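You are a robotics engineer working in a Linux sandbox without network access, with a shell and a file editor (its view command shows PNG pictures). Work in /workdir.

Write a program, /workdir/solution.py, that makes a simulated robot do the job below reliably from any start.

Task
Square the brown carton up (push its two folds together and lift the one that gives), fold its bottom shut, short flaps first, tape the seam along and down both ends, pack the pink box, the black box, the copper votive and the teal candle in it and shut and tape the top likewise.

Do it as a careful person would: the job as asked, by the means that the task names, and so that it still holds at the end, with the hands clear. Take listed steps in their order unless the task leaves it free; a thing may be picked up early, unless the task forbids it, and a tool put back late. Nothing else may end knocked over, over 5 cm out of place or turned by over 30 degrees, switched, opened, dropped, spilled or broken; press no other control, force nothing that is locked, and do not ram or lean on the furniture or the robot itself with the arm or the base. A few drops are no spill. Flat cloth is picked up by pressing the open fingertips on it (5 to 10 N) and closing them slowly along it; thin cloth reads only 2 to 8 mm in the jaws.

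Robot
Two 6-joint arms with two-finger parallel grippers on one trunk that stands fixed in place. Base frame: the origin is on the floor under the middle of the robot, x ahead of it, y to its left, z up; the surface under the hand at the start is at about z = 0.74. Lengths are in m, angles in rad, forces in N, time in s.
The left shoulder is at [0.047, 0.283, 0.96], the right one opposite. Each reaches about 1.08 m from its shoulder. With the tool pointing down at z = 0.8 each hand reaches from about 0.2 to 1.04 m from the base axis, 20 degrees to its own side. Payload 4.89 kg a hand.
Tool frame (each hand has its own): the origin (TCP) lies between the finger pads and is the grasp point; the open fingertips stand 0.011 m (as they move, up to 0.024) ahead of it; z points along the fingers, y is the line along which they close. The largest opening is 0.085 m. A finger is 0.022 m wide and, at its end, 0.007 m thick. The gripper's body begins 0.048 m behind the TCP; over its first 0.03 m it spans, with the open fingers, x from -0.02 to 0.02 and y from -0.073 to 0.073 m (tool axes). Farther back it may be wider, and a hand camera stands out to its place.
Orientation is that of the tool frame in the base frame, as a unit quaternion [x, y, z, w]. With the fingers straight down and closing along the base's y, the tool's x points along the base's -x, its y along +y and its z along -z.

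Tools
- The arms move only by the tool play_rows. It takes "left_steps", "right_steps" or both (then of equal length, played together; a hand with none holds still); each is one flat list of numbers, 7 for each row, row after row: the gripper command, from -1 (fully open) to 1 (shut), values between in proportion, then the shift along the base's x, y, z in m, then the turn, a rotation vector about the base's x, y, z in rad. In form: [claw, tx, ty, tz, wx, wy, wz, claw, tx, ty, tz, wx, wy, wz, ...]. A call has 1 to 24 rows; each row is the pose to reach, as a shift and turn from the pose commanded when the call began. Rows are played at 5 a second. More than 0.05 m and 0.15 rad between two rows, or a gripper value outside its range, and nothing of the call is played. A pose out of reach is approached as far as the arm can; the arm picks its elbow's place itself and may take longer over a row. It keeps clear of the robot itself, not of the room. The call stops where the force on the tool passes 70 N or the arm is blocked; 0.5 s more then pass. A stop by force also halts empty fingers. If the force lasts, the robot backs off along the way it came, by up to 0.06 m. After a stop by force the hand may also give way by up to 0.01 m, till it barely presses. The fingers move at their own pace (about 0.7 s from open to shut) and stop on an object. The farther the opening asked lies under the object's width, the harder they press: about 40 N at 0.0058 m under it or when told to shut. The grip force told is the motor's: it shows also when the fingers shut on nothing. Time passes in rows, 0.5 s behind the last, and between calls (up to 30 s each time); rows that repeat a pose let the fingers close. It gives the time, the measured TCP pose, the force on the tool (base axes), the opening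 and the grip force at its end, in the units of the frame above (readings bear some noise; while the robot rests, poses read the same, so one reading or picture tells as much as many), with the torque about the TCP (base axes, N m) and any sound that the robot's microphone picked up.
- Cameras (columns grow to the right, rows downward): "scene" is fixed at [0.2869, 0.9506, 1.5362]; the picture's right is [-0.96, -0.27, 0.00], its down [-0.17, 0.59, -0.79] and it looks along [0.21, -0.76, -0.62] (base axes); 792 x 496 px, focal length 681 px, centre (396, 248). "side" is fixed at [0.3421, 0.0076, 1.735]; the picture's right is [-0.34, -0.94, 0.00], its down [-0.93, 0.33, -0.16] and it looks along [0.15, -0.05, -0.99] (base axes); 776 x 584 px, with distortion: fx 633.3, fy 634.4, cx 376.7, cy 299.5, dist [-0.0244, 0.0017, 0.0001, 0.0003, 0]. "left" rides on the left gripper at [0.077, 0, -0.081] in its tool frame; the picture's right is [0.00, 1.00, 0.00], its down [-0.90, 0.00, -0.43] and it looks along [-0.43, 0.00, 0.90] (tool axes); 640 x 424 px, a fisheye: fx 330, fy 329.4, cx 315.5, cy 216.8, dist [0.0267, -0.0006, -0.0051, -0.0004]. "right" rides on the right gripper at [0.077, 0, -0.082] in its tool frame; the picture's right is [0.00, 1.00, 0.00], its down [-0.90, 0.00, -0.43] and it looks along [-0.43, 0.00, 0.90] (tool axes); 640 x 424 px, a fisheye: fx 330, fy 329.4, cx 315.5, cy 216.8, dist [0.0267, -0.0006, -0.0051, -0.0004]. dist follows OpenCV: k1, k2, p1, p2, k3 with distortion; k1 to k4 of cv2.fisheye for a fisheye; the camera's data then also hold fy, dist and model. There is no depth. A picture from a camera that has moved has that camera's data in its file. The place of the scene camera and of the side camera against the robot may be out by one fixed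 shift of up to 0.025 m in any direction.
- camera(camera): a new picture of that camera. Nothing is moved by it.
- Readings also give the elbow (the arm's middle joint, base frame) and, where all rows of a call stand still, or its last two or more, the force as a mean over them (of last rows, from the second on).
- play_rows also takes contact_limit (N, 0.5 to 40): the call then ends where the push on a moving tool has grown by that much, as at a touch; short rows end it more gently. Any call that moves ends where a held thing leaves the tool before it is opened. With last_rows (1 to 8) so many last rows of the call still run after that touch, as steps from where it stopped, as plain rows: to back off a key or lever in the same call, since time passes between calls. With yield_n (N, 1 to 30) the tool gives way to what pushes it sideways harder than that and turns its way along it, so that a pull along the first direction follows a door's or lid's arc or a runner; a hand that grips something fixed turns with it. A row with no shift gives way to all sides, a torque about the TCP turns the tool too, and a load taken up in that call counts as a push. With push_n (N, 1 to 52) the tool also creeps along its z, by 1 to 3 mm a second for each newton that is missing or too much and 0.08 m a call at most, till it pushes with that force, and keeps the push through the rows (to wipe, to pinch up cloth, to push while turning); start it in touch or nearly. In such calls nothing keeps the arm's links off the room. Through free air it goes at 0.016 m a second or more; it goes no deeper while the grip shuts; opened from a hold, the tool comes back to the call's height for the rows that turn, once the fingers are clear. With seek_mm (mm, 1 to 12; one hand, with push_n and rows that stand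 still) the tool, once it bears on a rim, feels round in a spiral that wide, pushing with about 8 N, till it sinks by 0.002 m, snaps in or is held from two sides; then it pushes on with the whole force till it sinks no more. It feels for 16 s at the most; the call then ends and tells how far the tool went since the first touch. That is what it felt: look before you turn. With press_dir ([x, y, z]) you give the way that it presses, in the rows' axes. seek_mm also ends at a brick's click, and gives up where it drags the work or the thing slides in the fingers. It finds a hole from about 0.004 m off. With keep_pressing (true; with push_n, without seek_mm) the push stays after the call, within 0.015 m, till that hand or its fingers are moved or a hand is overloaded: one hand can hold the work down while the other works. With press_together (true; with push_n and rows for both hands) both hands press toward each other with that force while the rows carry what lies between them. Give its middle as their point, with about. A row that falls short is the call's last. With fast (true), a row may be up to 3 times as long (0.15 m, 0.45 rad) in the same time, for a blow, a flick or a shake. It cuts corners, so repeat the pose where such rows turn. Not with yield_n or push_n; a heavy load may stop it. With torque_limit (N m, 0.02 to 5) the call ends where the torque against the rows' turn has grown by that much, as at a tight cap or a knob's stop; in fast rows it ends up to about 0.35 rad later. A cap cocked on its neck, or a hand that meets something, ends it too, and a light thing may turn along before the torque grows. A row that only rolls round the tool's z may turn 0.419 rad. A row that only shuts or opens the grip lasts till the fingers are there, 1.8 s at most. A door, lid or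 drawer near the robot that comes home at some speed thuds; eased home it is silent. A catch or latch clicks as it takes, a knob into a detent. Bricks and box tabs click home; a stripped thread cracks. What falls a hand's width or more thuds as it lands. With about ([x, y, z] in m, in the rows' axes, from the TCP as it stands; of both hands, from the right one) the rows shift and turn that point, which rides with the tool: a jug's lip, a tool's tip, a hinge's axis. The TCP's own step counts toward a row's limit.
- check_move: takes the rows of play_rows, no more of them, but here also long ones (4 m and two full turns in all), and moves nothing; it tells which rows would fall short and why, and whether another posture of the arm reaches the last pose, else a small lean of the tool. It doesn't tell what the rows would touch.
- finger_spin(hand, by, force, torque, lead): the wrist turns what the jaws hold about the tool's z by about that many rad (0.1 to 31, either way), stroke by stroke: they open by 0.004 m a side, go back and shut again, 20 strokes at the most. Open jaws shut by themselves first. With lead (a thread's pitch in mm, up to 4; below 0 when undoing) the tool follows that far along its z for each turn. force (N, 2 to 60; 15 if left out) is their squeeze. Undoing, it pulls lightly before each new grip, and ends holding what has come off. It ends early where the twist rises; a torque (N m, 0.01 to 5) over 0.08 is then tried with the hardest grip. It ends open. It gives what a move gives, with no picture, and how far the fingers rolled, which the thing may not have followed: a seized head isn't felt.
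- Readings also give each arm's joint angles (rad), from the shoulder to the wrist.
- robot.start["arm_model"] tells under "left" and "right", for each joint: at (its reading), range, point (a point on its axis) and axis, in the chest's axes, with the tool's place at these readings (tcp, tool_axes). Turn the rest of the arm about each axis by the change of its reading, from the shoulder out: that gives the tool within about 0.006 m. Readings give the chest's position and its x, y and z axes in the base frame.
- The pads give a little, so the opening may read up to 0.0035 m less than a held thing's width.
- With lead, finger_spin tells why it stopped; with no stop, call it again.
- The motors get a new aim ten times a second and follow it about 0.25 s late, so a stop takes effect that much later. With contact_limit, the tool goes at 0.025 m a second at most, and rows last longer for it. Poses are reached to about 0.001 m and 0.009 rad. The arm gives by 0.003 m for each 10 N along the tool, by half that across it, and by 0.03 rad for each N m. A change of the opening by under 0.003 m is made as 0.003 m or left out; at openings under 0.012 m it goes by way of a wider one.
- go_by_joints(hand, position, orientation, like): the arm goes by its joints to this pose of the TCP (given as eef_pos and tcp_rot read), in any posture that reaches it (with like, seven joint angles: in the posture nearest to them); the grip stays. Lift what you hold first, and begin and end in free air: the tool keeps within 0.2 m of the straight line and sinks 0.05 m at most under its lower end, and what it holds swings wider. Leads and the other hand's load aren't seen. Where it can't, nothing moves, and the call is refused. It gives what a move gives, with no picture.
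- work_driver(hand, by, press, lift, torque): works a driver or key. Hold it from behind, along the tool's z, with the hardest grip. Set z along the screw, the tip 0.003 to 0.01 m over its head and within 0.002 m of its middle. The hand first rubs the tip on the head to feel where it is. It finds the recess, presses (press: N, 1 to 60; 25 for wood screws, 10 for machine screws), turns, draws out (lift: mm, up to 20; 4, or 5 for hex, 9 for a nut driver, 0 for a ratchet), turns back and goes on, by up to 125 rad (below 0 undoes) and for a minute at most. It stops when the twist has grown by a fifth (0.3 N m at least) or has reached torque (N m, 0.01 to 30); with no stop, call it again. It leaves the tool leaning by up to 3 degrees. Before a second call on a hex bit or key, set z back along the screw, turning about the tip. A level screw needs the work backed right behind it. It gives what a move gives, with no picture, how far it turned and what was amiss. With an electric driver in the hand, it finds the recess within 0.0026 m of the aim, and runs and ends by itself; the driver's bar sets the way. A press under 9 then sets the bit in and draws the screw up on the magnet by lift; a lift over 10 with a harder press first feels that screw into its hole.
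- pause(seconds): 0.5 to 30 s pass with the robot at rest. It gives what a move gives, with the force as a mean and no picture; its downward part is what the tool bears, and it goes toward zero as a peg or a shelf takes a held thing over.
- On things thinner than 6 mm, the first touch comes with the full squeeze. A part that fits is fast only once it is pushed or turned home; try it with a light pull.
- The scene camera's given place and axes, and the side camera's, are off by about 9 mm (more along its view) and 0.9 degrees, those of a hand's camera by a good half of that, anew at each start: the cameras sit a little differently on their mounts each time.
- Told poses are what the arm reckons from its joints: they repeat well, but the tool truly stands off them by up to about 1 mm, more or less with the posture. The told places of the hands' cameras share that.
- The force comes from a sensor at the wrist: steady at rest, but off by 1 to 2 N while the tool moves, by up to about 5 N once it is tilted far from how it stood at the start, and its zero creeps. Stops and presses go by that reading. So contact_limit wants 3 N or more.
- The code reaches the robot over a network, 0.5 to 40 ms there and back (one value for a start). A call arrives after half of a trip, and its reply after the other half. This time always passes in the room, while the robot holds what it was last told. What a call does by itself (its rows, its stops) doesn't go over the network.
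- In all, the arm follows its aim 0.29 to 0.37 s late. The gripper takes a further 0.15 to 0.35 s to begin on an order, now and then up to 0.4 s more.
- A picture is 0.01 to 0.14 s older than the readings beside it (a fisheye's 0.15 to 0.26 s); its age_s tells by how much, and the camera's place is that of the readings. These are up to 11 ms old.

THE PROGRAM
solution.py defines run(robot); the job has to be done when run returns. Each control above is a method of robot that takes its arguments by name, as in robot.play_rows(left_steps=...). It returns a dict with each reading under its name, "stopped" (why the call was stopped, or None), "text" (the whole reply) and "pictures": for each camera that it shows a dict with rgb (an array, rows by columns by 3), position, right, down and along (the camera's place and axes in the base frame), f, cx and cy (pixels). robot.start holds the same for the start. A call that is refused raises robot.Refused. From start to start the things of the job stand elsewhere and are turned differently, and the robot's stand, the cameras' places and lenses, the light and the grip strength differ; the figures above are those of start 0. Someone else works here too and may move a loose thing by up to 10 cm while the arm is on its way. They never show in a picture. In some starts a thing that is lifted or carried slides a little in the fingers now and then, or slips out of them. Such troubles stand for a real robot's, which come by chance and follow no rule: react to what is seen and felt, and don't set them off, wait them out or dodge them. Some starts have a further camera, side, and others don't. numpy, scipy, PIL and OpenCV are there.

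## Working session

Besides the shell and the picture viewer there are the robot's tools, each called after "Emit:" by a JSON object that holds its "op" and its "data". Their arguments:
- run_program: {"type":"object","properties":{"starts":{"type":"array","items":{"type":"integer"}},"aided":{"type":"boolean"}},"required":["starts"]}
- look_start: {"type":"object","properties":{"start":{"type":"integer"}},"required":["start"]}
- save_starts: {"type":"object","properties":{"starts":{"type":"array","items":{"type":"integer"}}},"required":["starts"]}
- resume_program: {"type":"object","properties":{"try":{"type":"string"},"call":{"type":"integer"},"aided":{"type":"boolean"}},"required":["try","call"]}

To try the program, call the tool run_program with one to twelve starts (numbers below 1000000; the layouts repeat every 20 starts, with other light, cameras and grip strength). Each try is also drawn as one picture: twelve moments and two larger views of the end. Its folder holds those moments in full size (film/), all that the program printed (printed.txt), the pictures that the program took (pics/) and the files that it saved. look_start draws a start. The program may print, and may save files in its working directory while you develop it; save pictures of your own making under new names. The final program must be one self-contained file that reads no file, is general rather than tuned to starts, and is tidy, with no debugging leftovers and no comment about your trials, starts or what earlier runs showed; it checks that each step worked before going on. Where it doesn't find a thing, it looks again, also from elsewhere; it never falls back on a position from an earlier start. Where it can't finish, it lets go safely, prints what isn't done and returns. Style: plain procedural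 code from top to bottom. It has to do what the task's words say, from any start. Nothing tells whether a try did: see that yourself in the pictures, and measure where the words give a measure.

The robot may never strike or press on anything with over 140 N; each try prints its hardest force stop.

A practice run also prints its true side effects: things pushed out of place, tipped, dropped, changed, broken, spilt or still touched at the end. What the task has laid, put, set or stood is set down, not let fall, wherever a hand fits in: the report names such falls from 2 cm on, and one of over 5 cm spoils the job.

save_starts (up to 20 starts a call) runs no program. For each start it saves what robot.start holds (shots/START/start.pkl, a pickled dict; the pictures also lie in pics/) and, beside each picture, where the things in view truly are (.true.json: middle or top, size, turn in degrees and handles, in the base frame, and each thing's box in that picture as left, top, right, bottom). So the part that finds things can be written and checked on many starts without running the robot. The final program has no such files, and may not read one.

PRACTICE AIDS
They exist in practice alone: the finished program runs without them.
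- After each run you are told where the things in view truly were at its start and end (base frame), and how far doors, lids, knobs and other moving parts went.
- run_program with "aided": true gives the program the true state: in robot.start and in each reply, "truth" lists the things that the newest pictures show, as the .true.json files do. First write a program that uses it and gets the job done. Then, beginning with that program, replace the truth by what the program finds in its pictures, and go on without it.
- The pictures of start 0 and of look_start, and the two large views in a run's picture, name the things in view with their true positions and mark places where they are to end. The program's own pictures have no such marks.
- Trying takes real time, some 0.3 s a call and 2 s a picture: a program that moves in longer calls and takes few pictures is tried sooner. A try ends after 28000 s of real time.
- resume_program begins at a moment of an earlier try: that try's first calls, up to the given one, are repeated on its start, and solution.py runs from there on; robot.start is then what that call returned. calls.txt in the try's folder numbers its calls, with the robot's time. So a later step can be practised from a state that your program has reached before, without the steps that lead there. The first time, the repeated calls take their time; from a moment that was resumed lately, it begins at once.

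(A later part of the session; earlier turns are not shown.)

View /workdir/v/a.png

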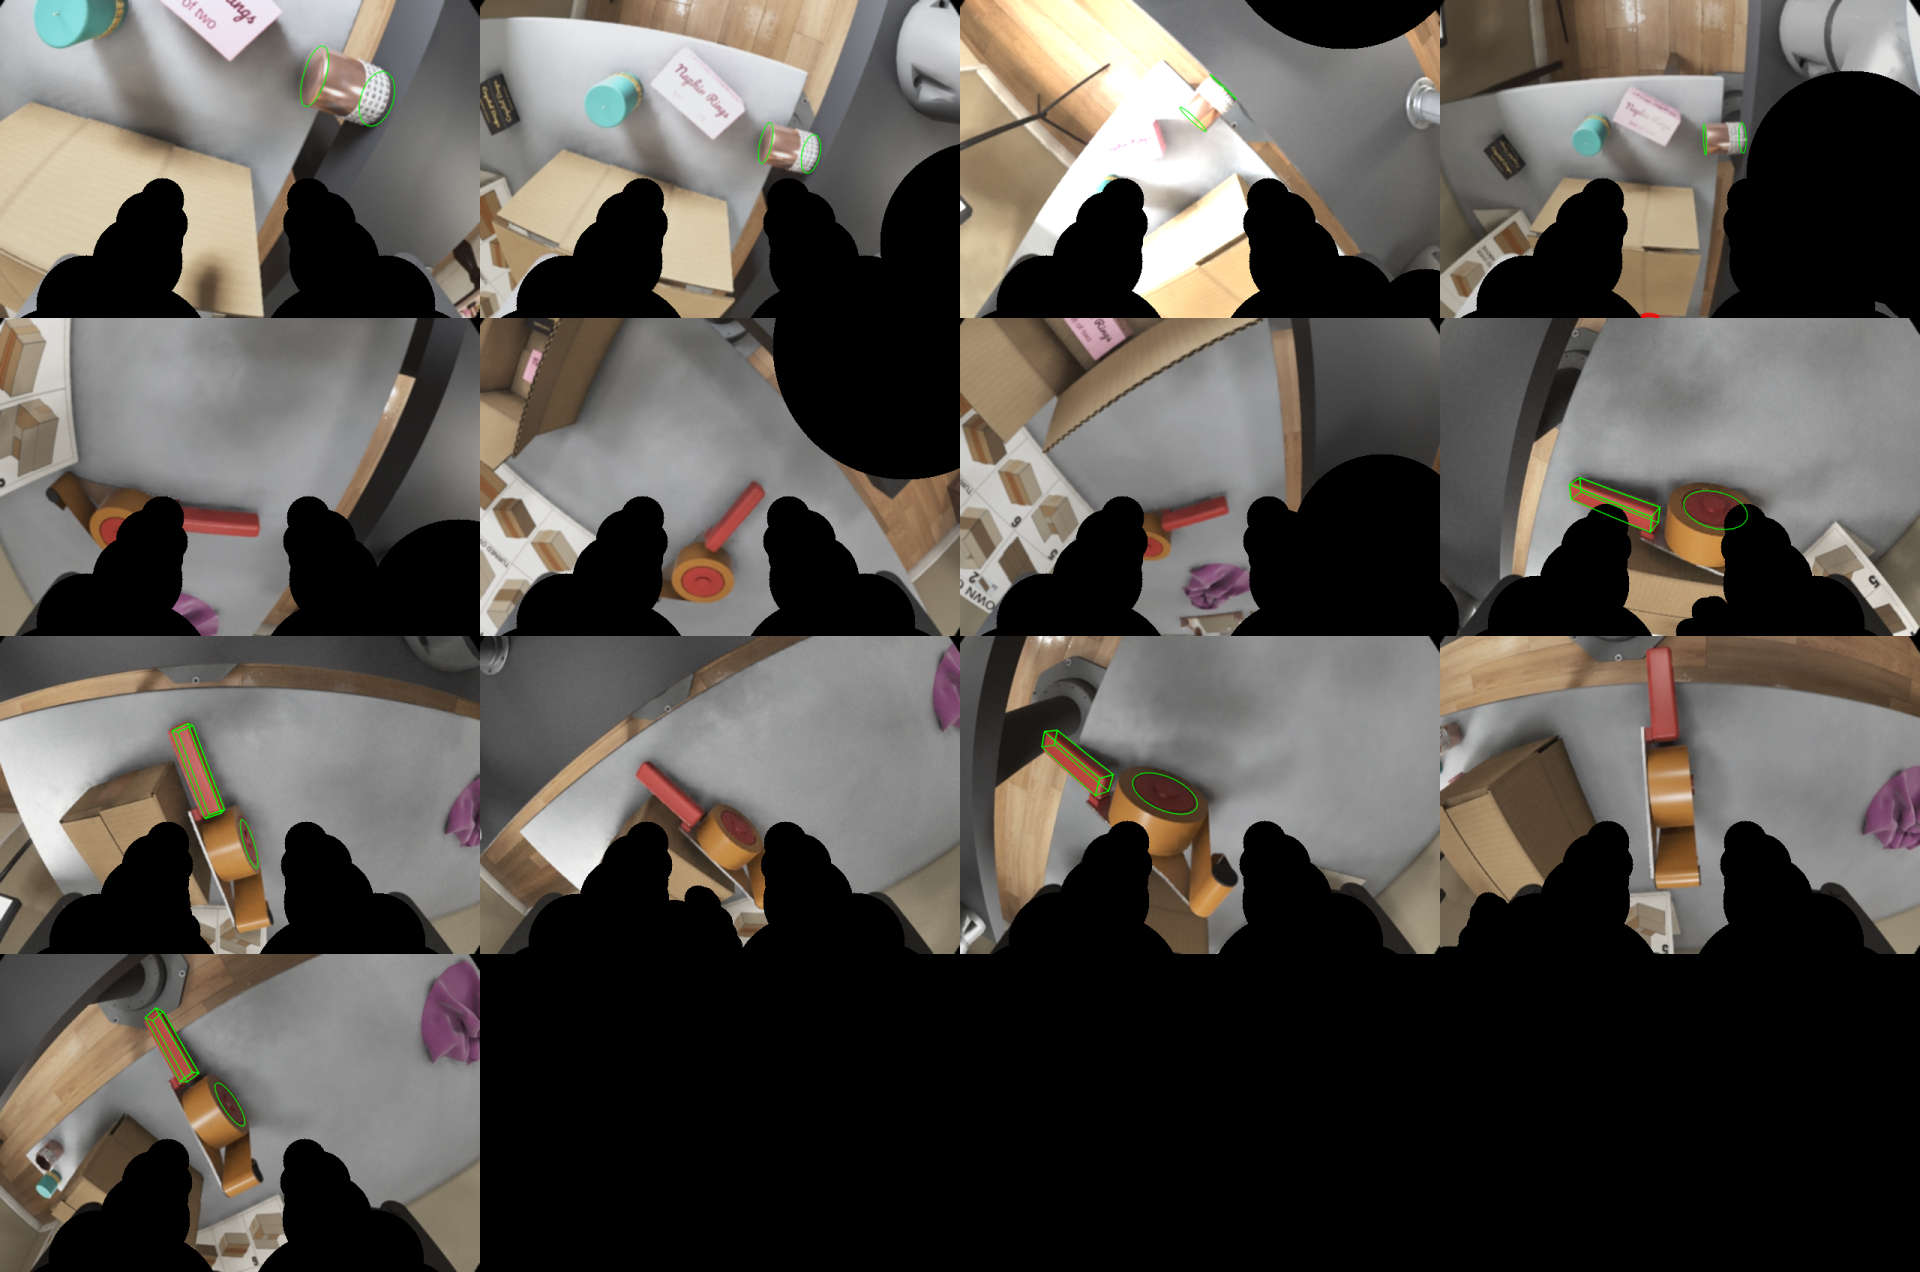

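```bash
cd /workdir && wc -l src/*.py && cat src/p5_find.py
```

```text
   196 src/p0_base.py
   203 src/p1_arm.py
   110 src/p2_see.py
   268 src/p3_fit.py
   178 src/p4_moves.py
   260 src/p5_find.py
   293 src/p6_plan.py
   607 src/p7_job.py
    40 src/p9_run.py
    79 src/x_dev.py
  2234 total
# ---------------------------------------------------------------- finding the things

# For each hand's camera: where it is, the spot of the table that it looks at, and the side of its picture's foot.
SURVEY = [(((0.38, 0.35, 1.3), (0.62, 0.35), 0), ((0.32, -0.18, 1.3), (0.55, -0.15), 0)),
          (((0.55, 0.24, 1.26), (0.6, -0.1), -75), ((0.5, -0.25, 1.36), (0.6, -0.42), -70)),
          (((0.55, 0.42, 1.28), (0.65, 0.55), 70), ((0.55, -0.14, 1.26), (0.6, 0.18), 75)),
          (((0.56, 0.25, 1.23), (0.56, 0.2), 0), ((0.54, -0.14, 1.23), (0.54, -0.12), 0))]

# name: tone, shape, the faces to search by, step, yaws, inset, and the least score and share of outline that will do
SOUGHT = {
    'flat': ('card', flat_shape, [rectangle(-0.131, 0.131, -0.183, 0.183, 0.008)], 0.02, range(-88, 89, 8), 0.015, 0.45, 0.6),
    'table': ('grey', table_shape, table_shape(), 0.02, range(-60, 31, 5), 0.02, 0.15, 0.25),
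    'leaflet': ('paper', leaflet_shape, leaflet_shape(), 0.02, range(-66, 37, 6), 0.012, 0.1, 0.5),
    'gun': ('red', gun_shape, gun_shape()[:2], 0.012, range(-180, 180, 10), 0.009, 0.35, 0.55),
}


def table_places(step, near=None):
    """Places to search: all over the table, or round a pose."""
    places = grid(0.6, 0.1, 0.6, 0.7, step) if near is None else grid(*near[:2, 3], 0.13, 0.13, step)
    if 'table' not in W['things']:
        return places
    local = apply(inv(W['things']['table']), places)
    return places[(local[:, :2] > 0).all(1) & (local[:, :2] < (0.62, 1.1)).all(1)]


def find(name, views, near=None):
    """The pose of a thing in these views, sought everywhere or round near; None if it is not to be seen."""
    if name in GOODS:
        return find_good(name, views, near)
    kind, shape, faces, step, yaws, inset, least_score, least_share = SOUGHT[name]
    places = table_places(step, near)
    if name == 'table':
        places = grid(0.32, -0.25, 0.28, 0.26, step)
        views = cover(views, [apply(W['things']['flat'], rectangle(-0.15, 0.15, -0.2, 0.2, 0.005))])
    guess, score = search(faces, kind, views, places, yaws, inset)
    values, share = fit(shape, kind, views, guess)
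    trace(name, values, score, share)
    return flat_pose(*values) if score > least_score and share > least_share else None


def good_places(name, views, near):
    """Where to seek a good, and the views without the things whose colours are like a good's."""
    places = table_places(0.01, near)
    places = places[norm(places - W['base']['right'], axis=1) < 0.97]
    views = cover(views, [apply(W['things']['leaflet'], face) for face in leaflet_shape()])
    spots = np.c_[places + 0.005 * Z, np.full(len(places), 0.01)][:, None]
    return places[ball_gap(spots, [W['blocks'][other] for other in ('carton', 'gun', 'leaflet')]) > 0], views


def find_good(name, views, near, merit=0):
    """A good is sought by its colour, and then fitted by its edges; the two together must do better than merit."""
    kind, length, _, _ = GOODS[name]
    faces = good_shape(name)
    places, views = good_places(name, views, near)
    best = None
    for _ in range(3):
        guess, score = search(faces[:1], kind, views, places, range(0, 180, 15) if length else [0], 0.009)
        yaws = guess[2] + np.arange(-24, 25, 6) if length else [0]
        start, _ = search(faces[:1], 'any', views, grid(*guess[:2], 0.024, 0.024, 0.004), yaws, 0.003)
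        values, share = fit(lambda: faces, 'any', views, start, reaches=(3, 3))
        trace(name, values, score, share)
        if share > 0.65 and score > 0.12 and share + score > merit:
            best, merit = flat_pose(values[0], values[1], values[2] if length else 0), share + score
        if merit > 1.2 or score < 0.12:
            break
        places = places[norm(places[:, :2] - guess[:2], axis=1) > 0.03]
    return best


def find_lying(name, views, near):
    """A round good on its side. The votive's top and the candle's foot have a band of another colour."""
    kind, _, width, height = GOODS[name]
    faces = [apply(on_side(name), face) for face in prism(disc(0, 0, width / 2, height), height)]
    places, views = good_places(name, views, near)
    guess, score = search([disc(0, 0, width / 2, width / 2)], kind, views, places, [0], 0.009)
    starts = [search(faces, 'any', views, grid(*guess[:2], 0.021, 0.021, 0.003), yaw + vec(-5, 0, 5), 0.003,
                     flat_pose(*guess[:2], yaw)) for yaw in range(0, 180, 15)]
    values, share = fit(lambda: faces, 'any', views, max(starts, key=lambda found: found[1])[0], reaches=(3, 3))
    ends = apply(flat_pose(*values), [[(end * (height / 2 - x), 0, width) for x in np.linspace(0.004, 0.014, 6)] for end in (1, -1)])
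    ahead, behind = np.nansum([sample(tone(view, kind), project(view, ends)) for view in views], (0, 2))
    values[2] += 180 * ((ahead < behind) != (kind == 'copper'))
    trace(name, 'lying', values, score, share, ahead, behind)
    return flat_pose(*values) @ on_side(name) if score > 0.3 and share > 0.65 else None


def find_standing_gun(views, near):
    def shape(pitch):
        return [apply(on_rim(pitch), face) for face in gun_shape()]

    guess, score = search([shape(23)[i] for i in (0, 2)], 'red', views, table_places(0.012, near), range(-180, 180, 10), 0.009)
    values, share = fit(shape, 'red', views, (*guess, 23), [8])
    trace('standing gun', values, score, share)
    return flat_pose(*values[:3]) @ on_rim(values[3]) if score > 0.35 and share > 0.55 else None


# state: the carton's own frame in its frame on the table, its upper hinges' height, its upper flaps' bend and how sure that is
STATES = {
    'lying': (LYING, BOTTOM_UP, 0, 3),
    'sleeve': (np.eye(4), BOTTOM_UP, 0, 8),
    'splayed sleeve': (np.eye(4), BOTTOM_UP, -22, 8),
    'bottom shut': (np.eye(4), BOTTOM_UP, 90, 0.5),
    'bottom sprung': (np.eye(4), BOTTOM_UP, 45, 2),
    'on end': (TUMBLES[1], BOTTOM_UP, 90, 0.5),
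    'open': (np.eye(4), UPRIGHT, 0, 8),
    'splayed': (np.eye(4), UPRIGHT, -22, 8),
    'top shut': (np.eye(4), UPRIGHT, 90, 0.5),
    'top sprung': (np.eye(4), UPRIGHT, 45, 2),
}


def carton_faces(state, shear, *bends):
    return [apply(STATES[state][0], face) for face in carton_shape(STATES[state][1], shear, *bends)]


def find_carton(views, state, shear):
    """The score and the share of the carton's outline that is seen if it is in this state, and its x, y, yaw, shear and bends."""
    near = W['things']['carton']
    usual, trust = [shear] + [STATES[state][2]] * 4, [5] + [STATES[state][3]] * 4
    guess, score = search(carton_faces(state, *usual), 'card', views, grid(*near[:2, 3], 0.144, 0.144, 0.012),
                          heading(near) + np.arange(-48, 49, 6), 0.01, near)
    values, share = fit(lambda *own: carton_faces(state, *own), 'card', views, (*guess, *usual), trust, (14, 10, 6, 3, 3))
    trace(state, values, score, share)
    return score, share, values, state


def place_carton(state, T, *own):
    own = own or [0] + [STATES[state][2]] * 4
    W['things']['carton'], W['shear'], W['bends'] = T, own[0], vec(own[1:])
    W['blocks']['carton'] = hull(T, np.concatenate(carton_faces(state, *own)))


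def vantage(hand, target, distance, swing=0, other=None):
    """A pose with room from which the hand's camera looks down at the target, from its own side if it can.

    The other hand is at the poses other meanwhile, if they are given."""
    wanted = SIDE[hand] * (125 + swing)
    options = sorted(itertools.product(range(0, 360, 15), (50, 60, 70, 80), (1, 1.2)),
                     key=lambda o: abs(wrap(o[0] - wanted)) + 1.5 * abs(o[1] - 58) + 100 * o[2])
    poses = vec([viewpoint(hand, target + scale * distance * vec(cos(around) * cos(high), sin(around) * cos(high), sin(high)),
                           target, -vec(cos(around), sin(around), 0)) for around, high, scale in options])
    q = {hand: solve_joints(hand, poses)[:, None]}
    if other is not None:
        second = HANDS[hand == 'left']
        q[second] = solve_joints(second, np.reshape(other, (1, -1, 4, 4)))
    free = room(q, obstacles(), dict.fromkeys(HANDS, WIDE), W['load'], only=hand).min(1)
    if free.max() < 0:
        raise Stuck('no place to look from')
    return poses[np.argmax(free >= min(0.04, free.max()))]


def inspect(target, distance, swing, hands):
    """Two pictures of a spot: one from each hand, or from two places of one hand."""
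    views = []
    for aside in (0, -55)[:3 - len(hands)]:
        poses = {hand: W['aim'][hand] for hand in HANDS if hand not in hands}
        for hand in hands:
            poses[hand] = vantage(hand, target, distance, swing + aside, poses.get(HANDS[hand == 'left']))
        travel(**{hand: poses[hand] for hand in hands})
        views += [look(hand) for hand in hands]
    return views


def see_carton(*states, hands=HANDS):
    """Look at the carton, from elsewhere if need be; note where it is and return which of these states it is in.

    The first state is the one expected, which wins a near tie."""
    middle = apply(W['things']['carton'], 0.1 * Z)
    for distance, swing, least in ((0.42, 0, 0.6), (0.5, 35, 0.55), (0.55, -30, 0.48)):
        views = inspect(middle, distance, swing, hands)
        fits = [find_carton(views, state, shear) for state in states for shear in ((5, 22, 40) if state == 'lying' else (0,))]
        _, share, values, state = max(fits, key=lambda found: found[0] + found[1] + 0.08 * (found[3] == states[0]))
        if share > least:
            place_carton(state, flat_pose(*values[:3]), *values[3:])
            return state
    return None


def hands_for(name):
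    return ['right'] if name in GOODS else ['left'] if name == 'gun' else HANDS


def find_again(name, *spots):
    """Look for a thing that may have moved: round these spots or its last place, then from farther off and everywhere."""
    spots += (W['things'][name],)
    for distance, swing, close in ((0.34, 0, True), (0.4, 60, True), (0.45, 30, False), (0.55, -30, False)):
        for spot in spots:
            found = find(name, inspect(vec(*spot[:2, 3], TABLE), distance, swing, hands_for(name)), spot if close else None)
            if found is not None:
                return place_thing(name, found)
    raise Stuck('the %s is not to be found' % ('carton' if name == 'flat' else name))


def same_place(a, b, slack=1):
    return norm(a[:3, 3] - b[:3, 3]) < 0.01 * slack and abs(wrap(heading(a) - heading(b), 180)) < 8 * slack


def still_there(name):
    """Take a last look at a thing, and at the goods round it, from where the hands hover; in doubt look from elsewhere.

    Notes where they are, and returns whether none of them has moved. Round the opened carton only the goods are looked at."""
    last, hovering = dict(W['things']), {hand: W['aim'][hand] for hand in hands_for(name)}
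    views = [look(hand) for hand in hovering]
    doubted = []
    if name != 'carton':
        found = find(name, views, last[name])
        if found is not None and same_place(found, last[name]):
            place_thing(name, found)
        else:
            doubted.append(name)
    for other in GOODS:
        if other != name and other in W['blocks'] and 'right' in hovering:
            found = find_good(other, views, last[other], 1.4)
            if found is not None and not same_place(found, last[other], 2):
                doubted.append(other)
    trace('doubted', doubted)
    for other in doubted:
        find_again(other)
    unmoved = all(same_place(W['things'][other], last[other]) for other in doubted)
    if doubted and unmoved:
        travel(**hovering)
    return unmoved


def see_handle():
    """How far the gun has slid forward in the fingers, and the pixels of the hand's camera that its red handle fills."""
    view = look('left')
    red, green, blue = np.moveaxis(cv2.blur(view['raw'].astype(np.float32), (5, 5)) + 3, -1, 0)
    handle = (red > 1.6 * green) & (red * blue > 1.5 * green ** 2) & (np.abs(np.arange(red.shape[1]) - view['centre'][0]) < 220)

    def match(at):
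        gun = W['at']['left'] @ inv(gun_grip(at[1])) @ shift(at[0], 0, 0)
        return ((2 * handle - 1) * silhouette(view, [apply(gun, face) for face in gun_shape()[1:]])).sum()

    return max(itertools.product(np.arange(0, 0.08, 0.004), range(13, GUN_SAG + 1, 4)), key=match)[0], handle


def survey():
    """Look over the table with both hands' cameras, again from elsewhere if need be, and find everything."""
    must(move(*[up(max(0, 1.13 - W['aim'][hand][2, 3])) @ W['aim'][hand] for hand in HANDS]), 'raising the hands')
    W['blocks']['unknown'] = block(shift(0.9, 0, 0), (1.3, 2, 1.05))
    views = []
    for aside in (0, 0.06, -0.05):
        for pair in SURVEY:
            travel(*[viewpoint(hand, vec(eye) + aside * X, (*spot, TABLE), vec(cos(foot), sin(foot), 0))
                     for hand, (eye, spot, foot) in zip(HANDS, pair)])
            views += [look(hand) for hand in HANDS]
        calibrate(views)
        W['things'] = {}
        for name in (*SOUGHT, *GOODS):
            found = find(name, views)
            if found is None:
                break
            place_thing(name, found)
        else:
            del W['blocks']['unknown']
            return
    raise Stuck('not found: ' + name)
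```

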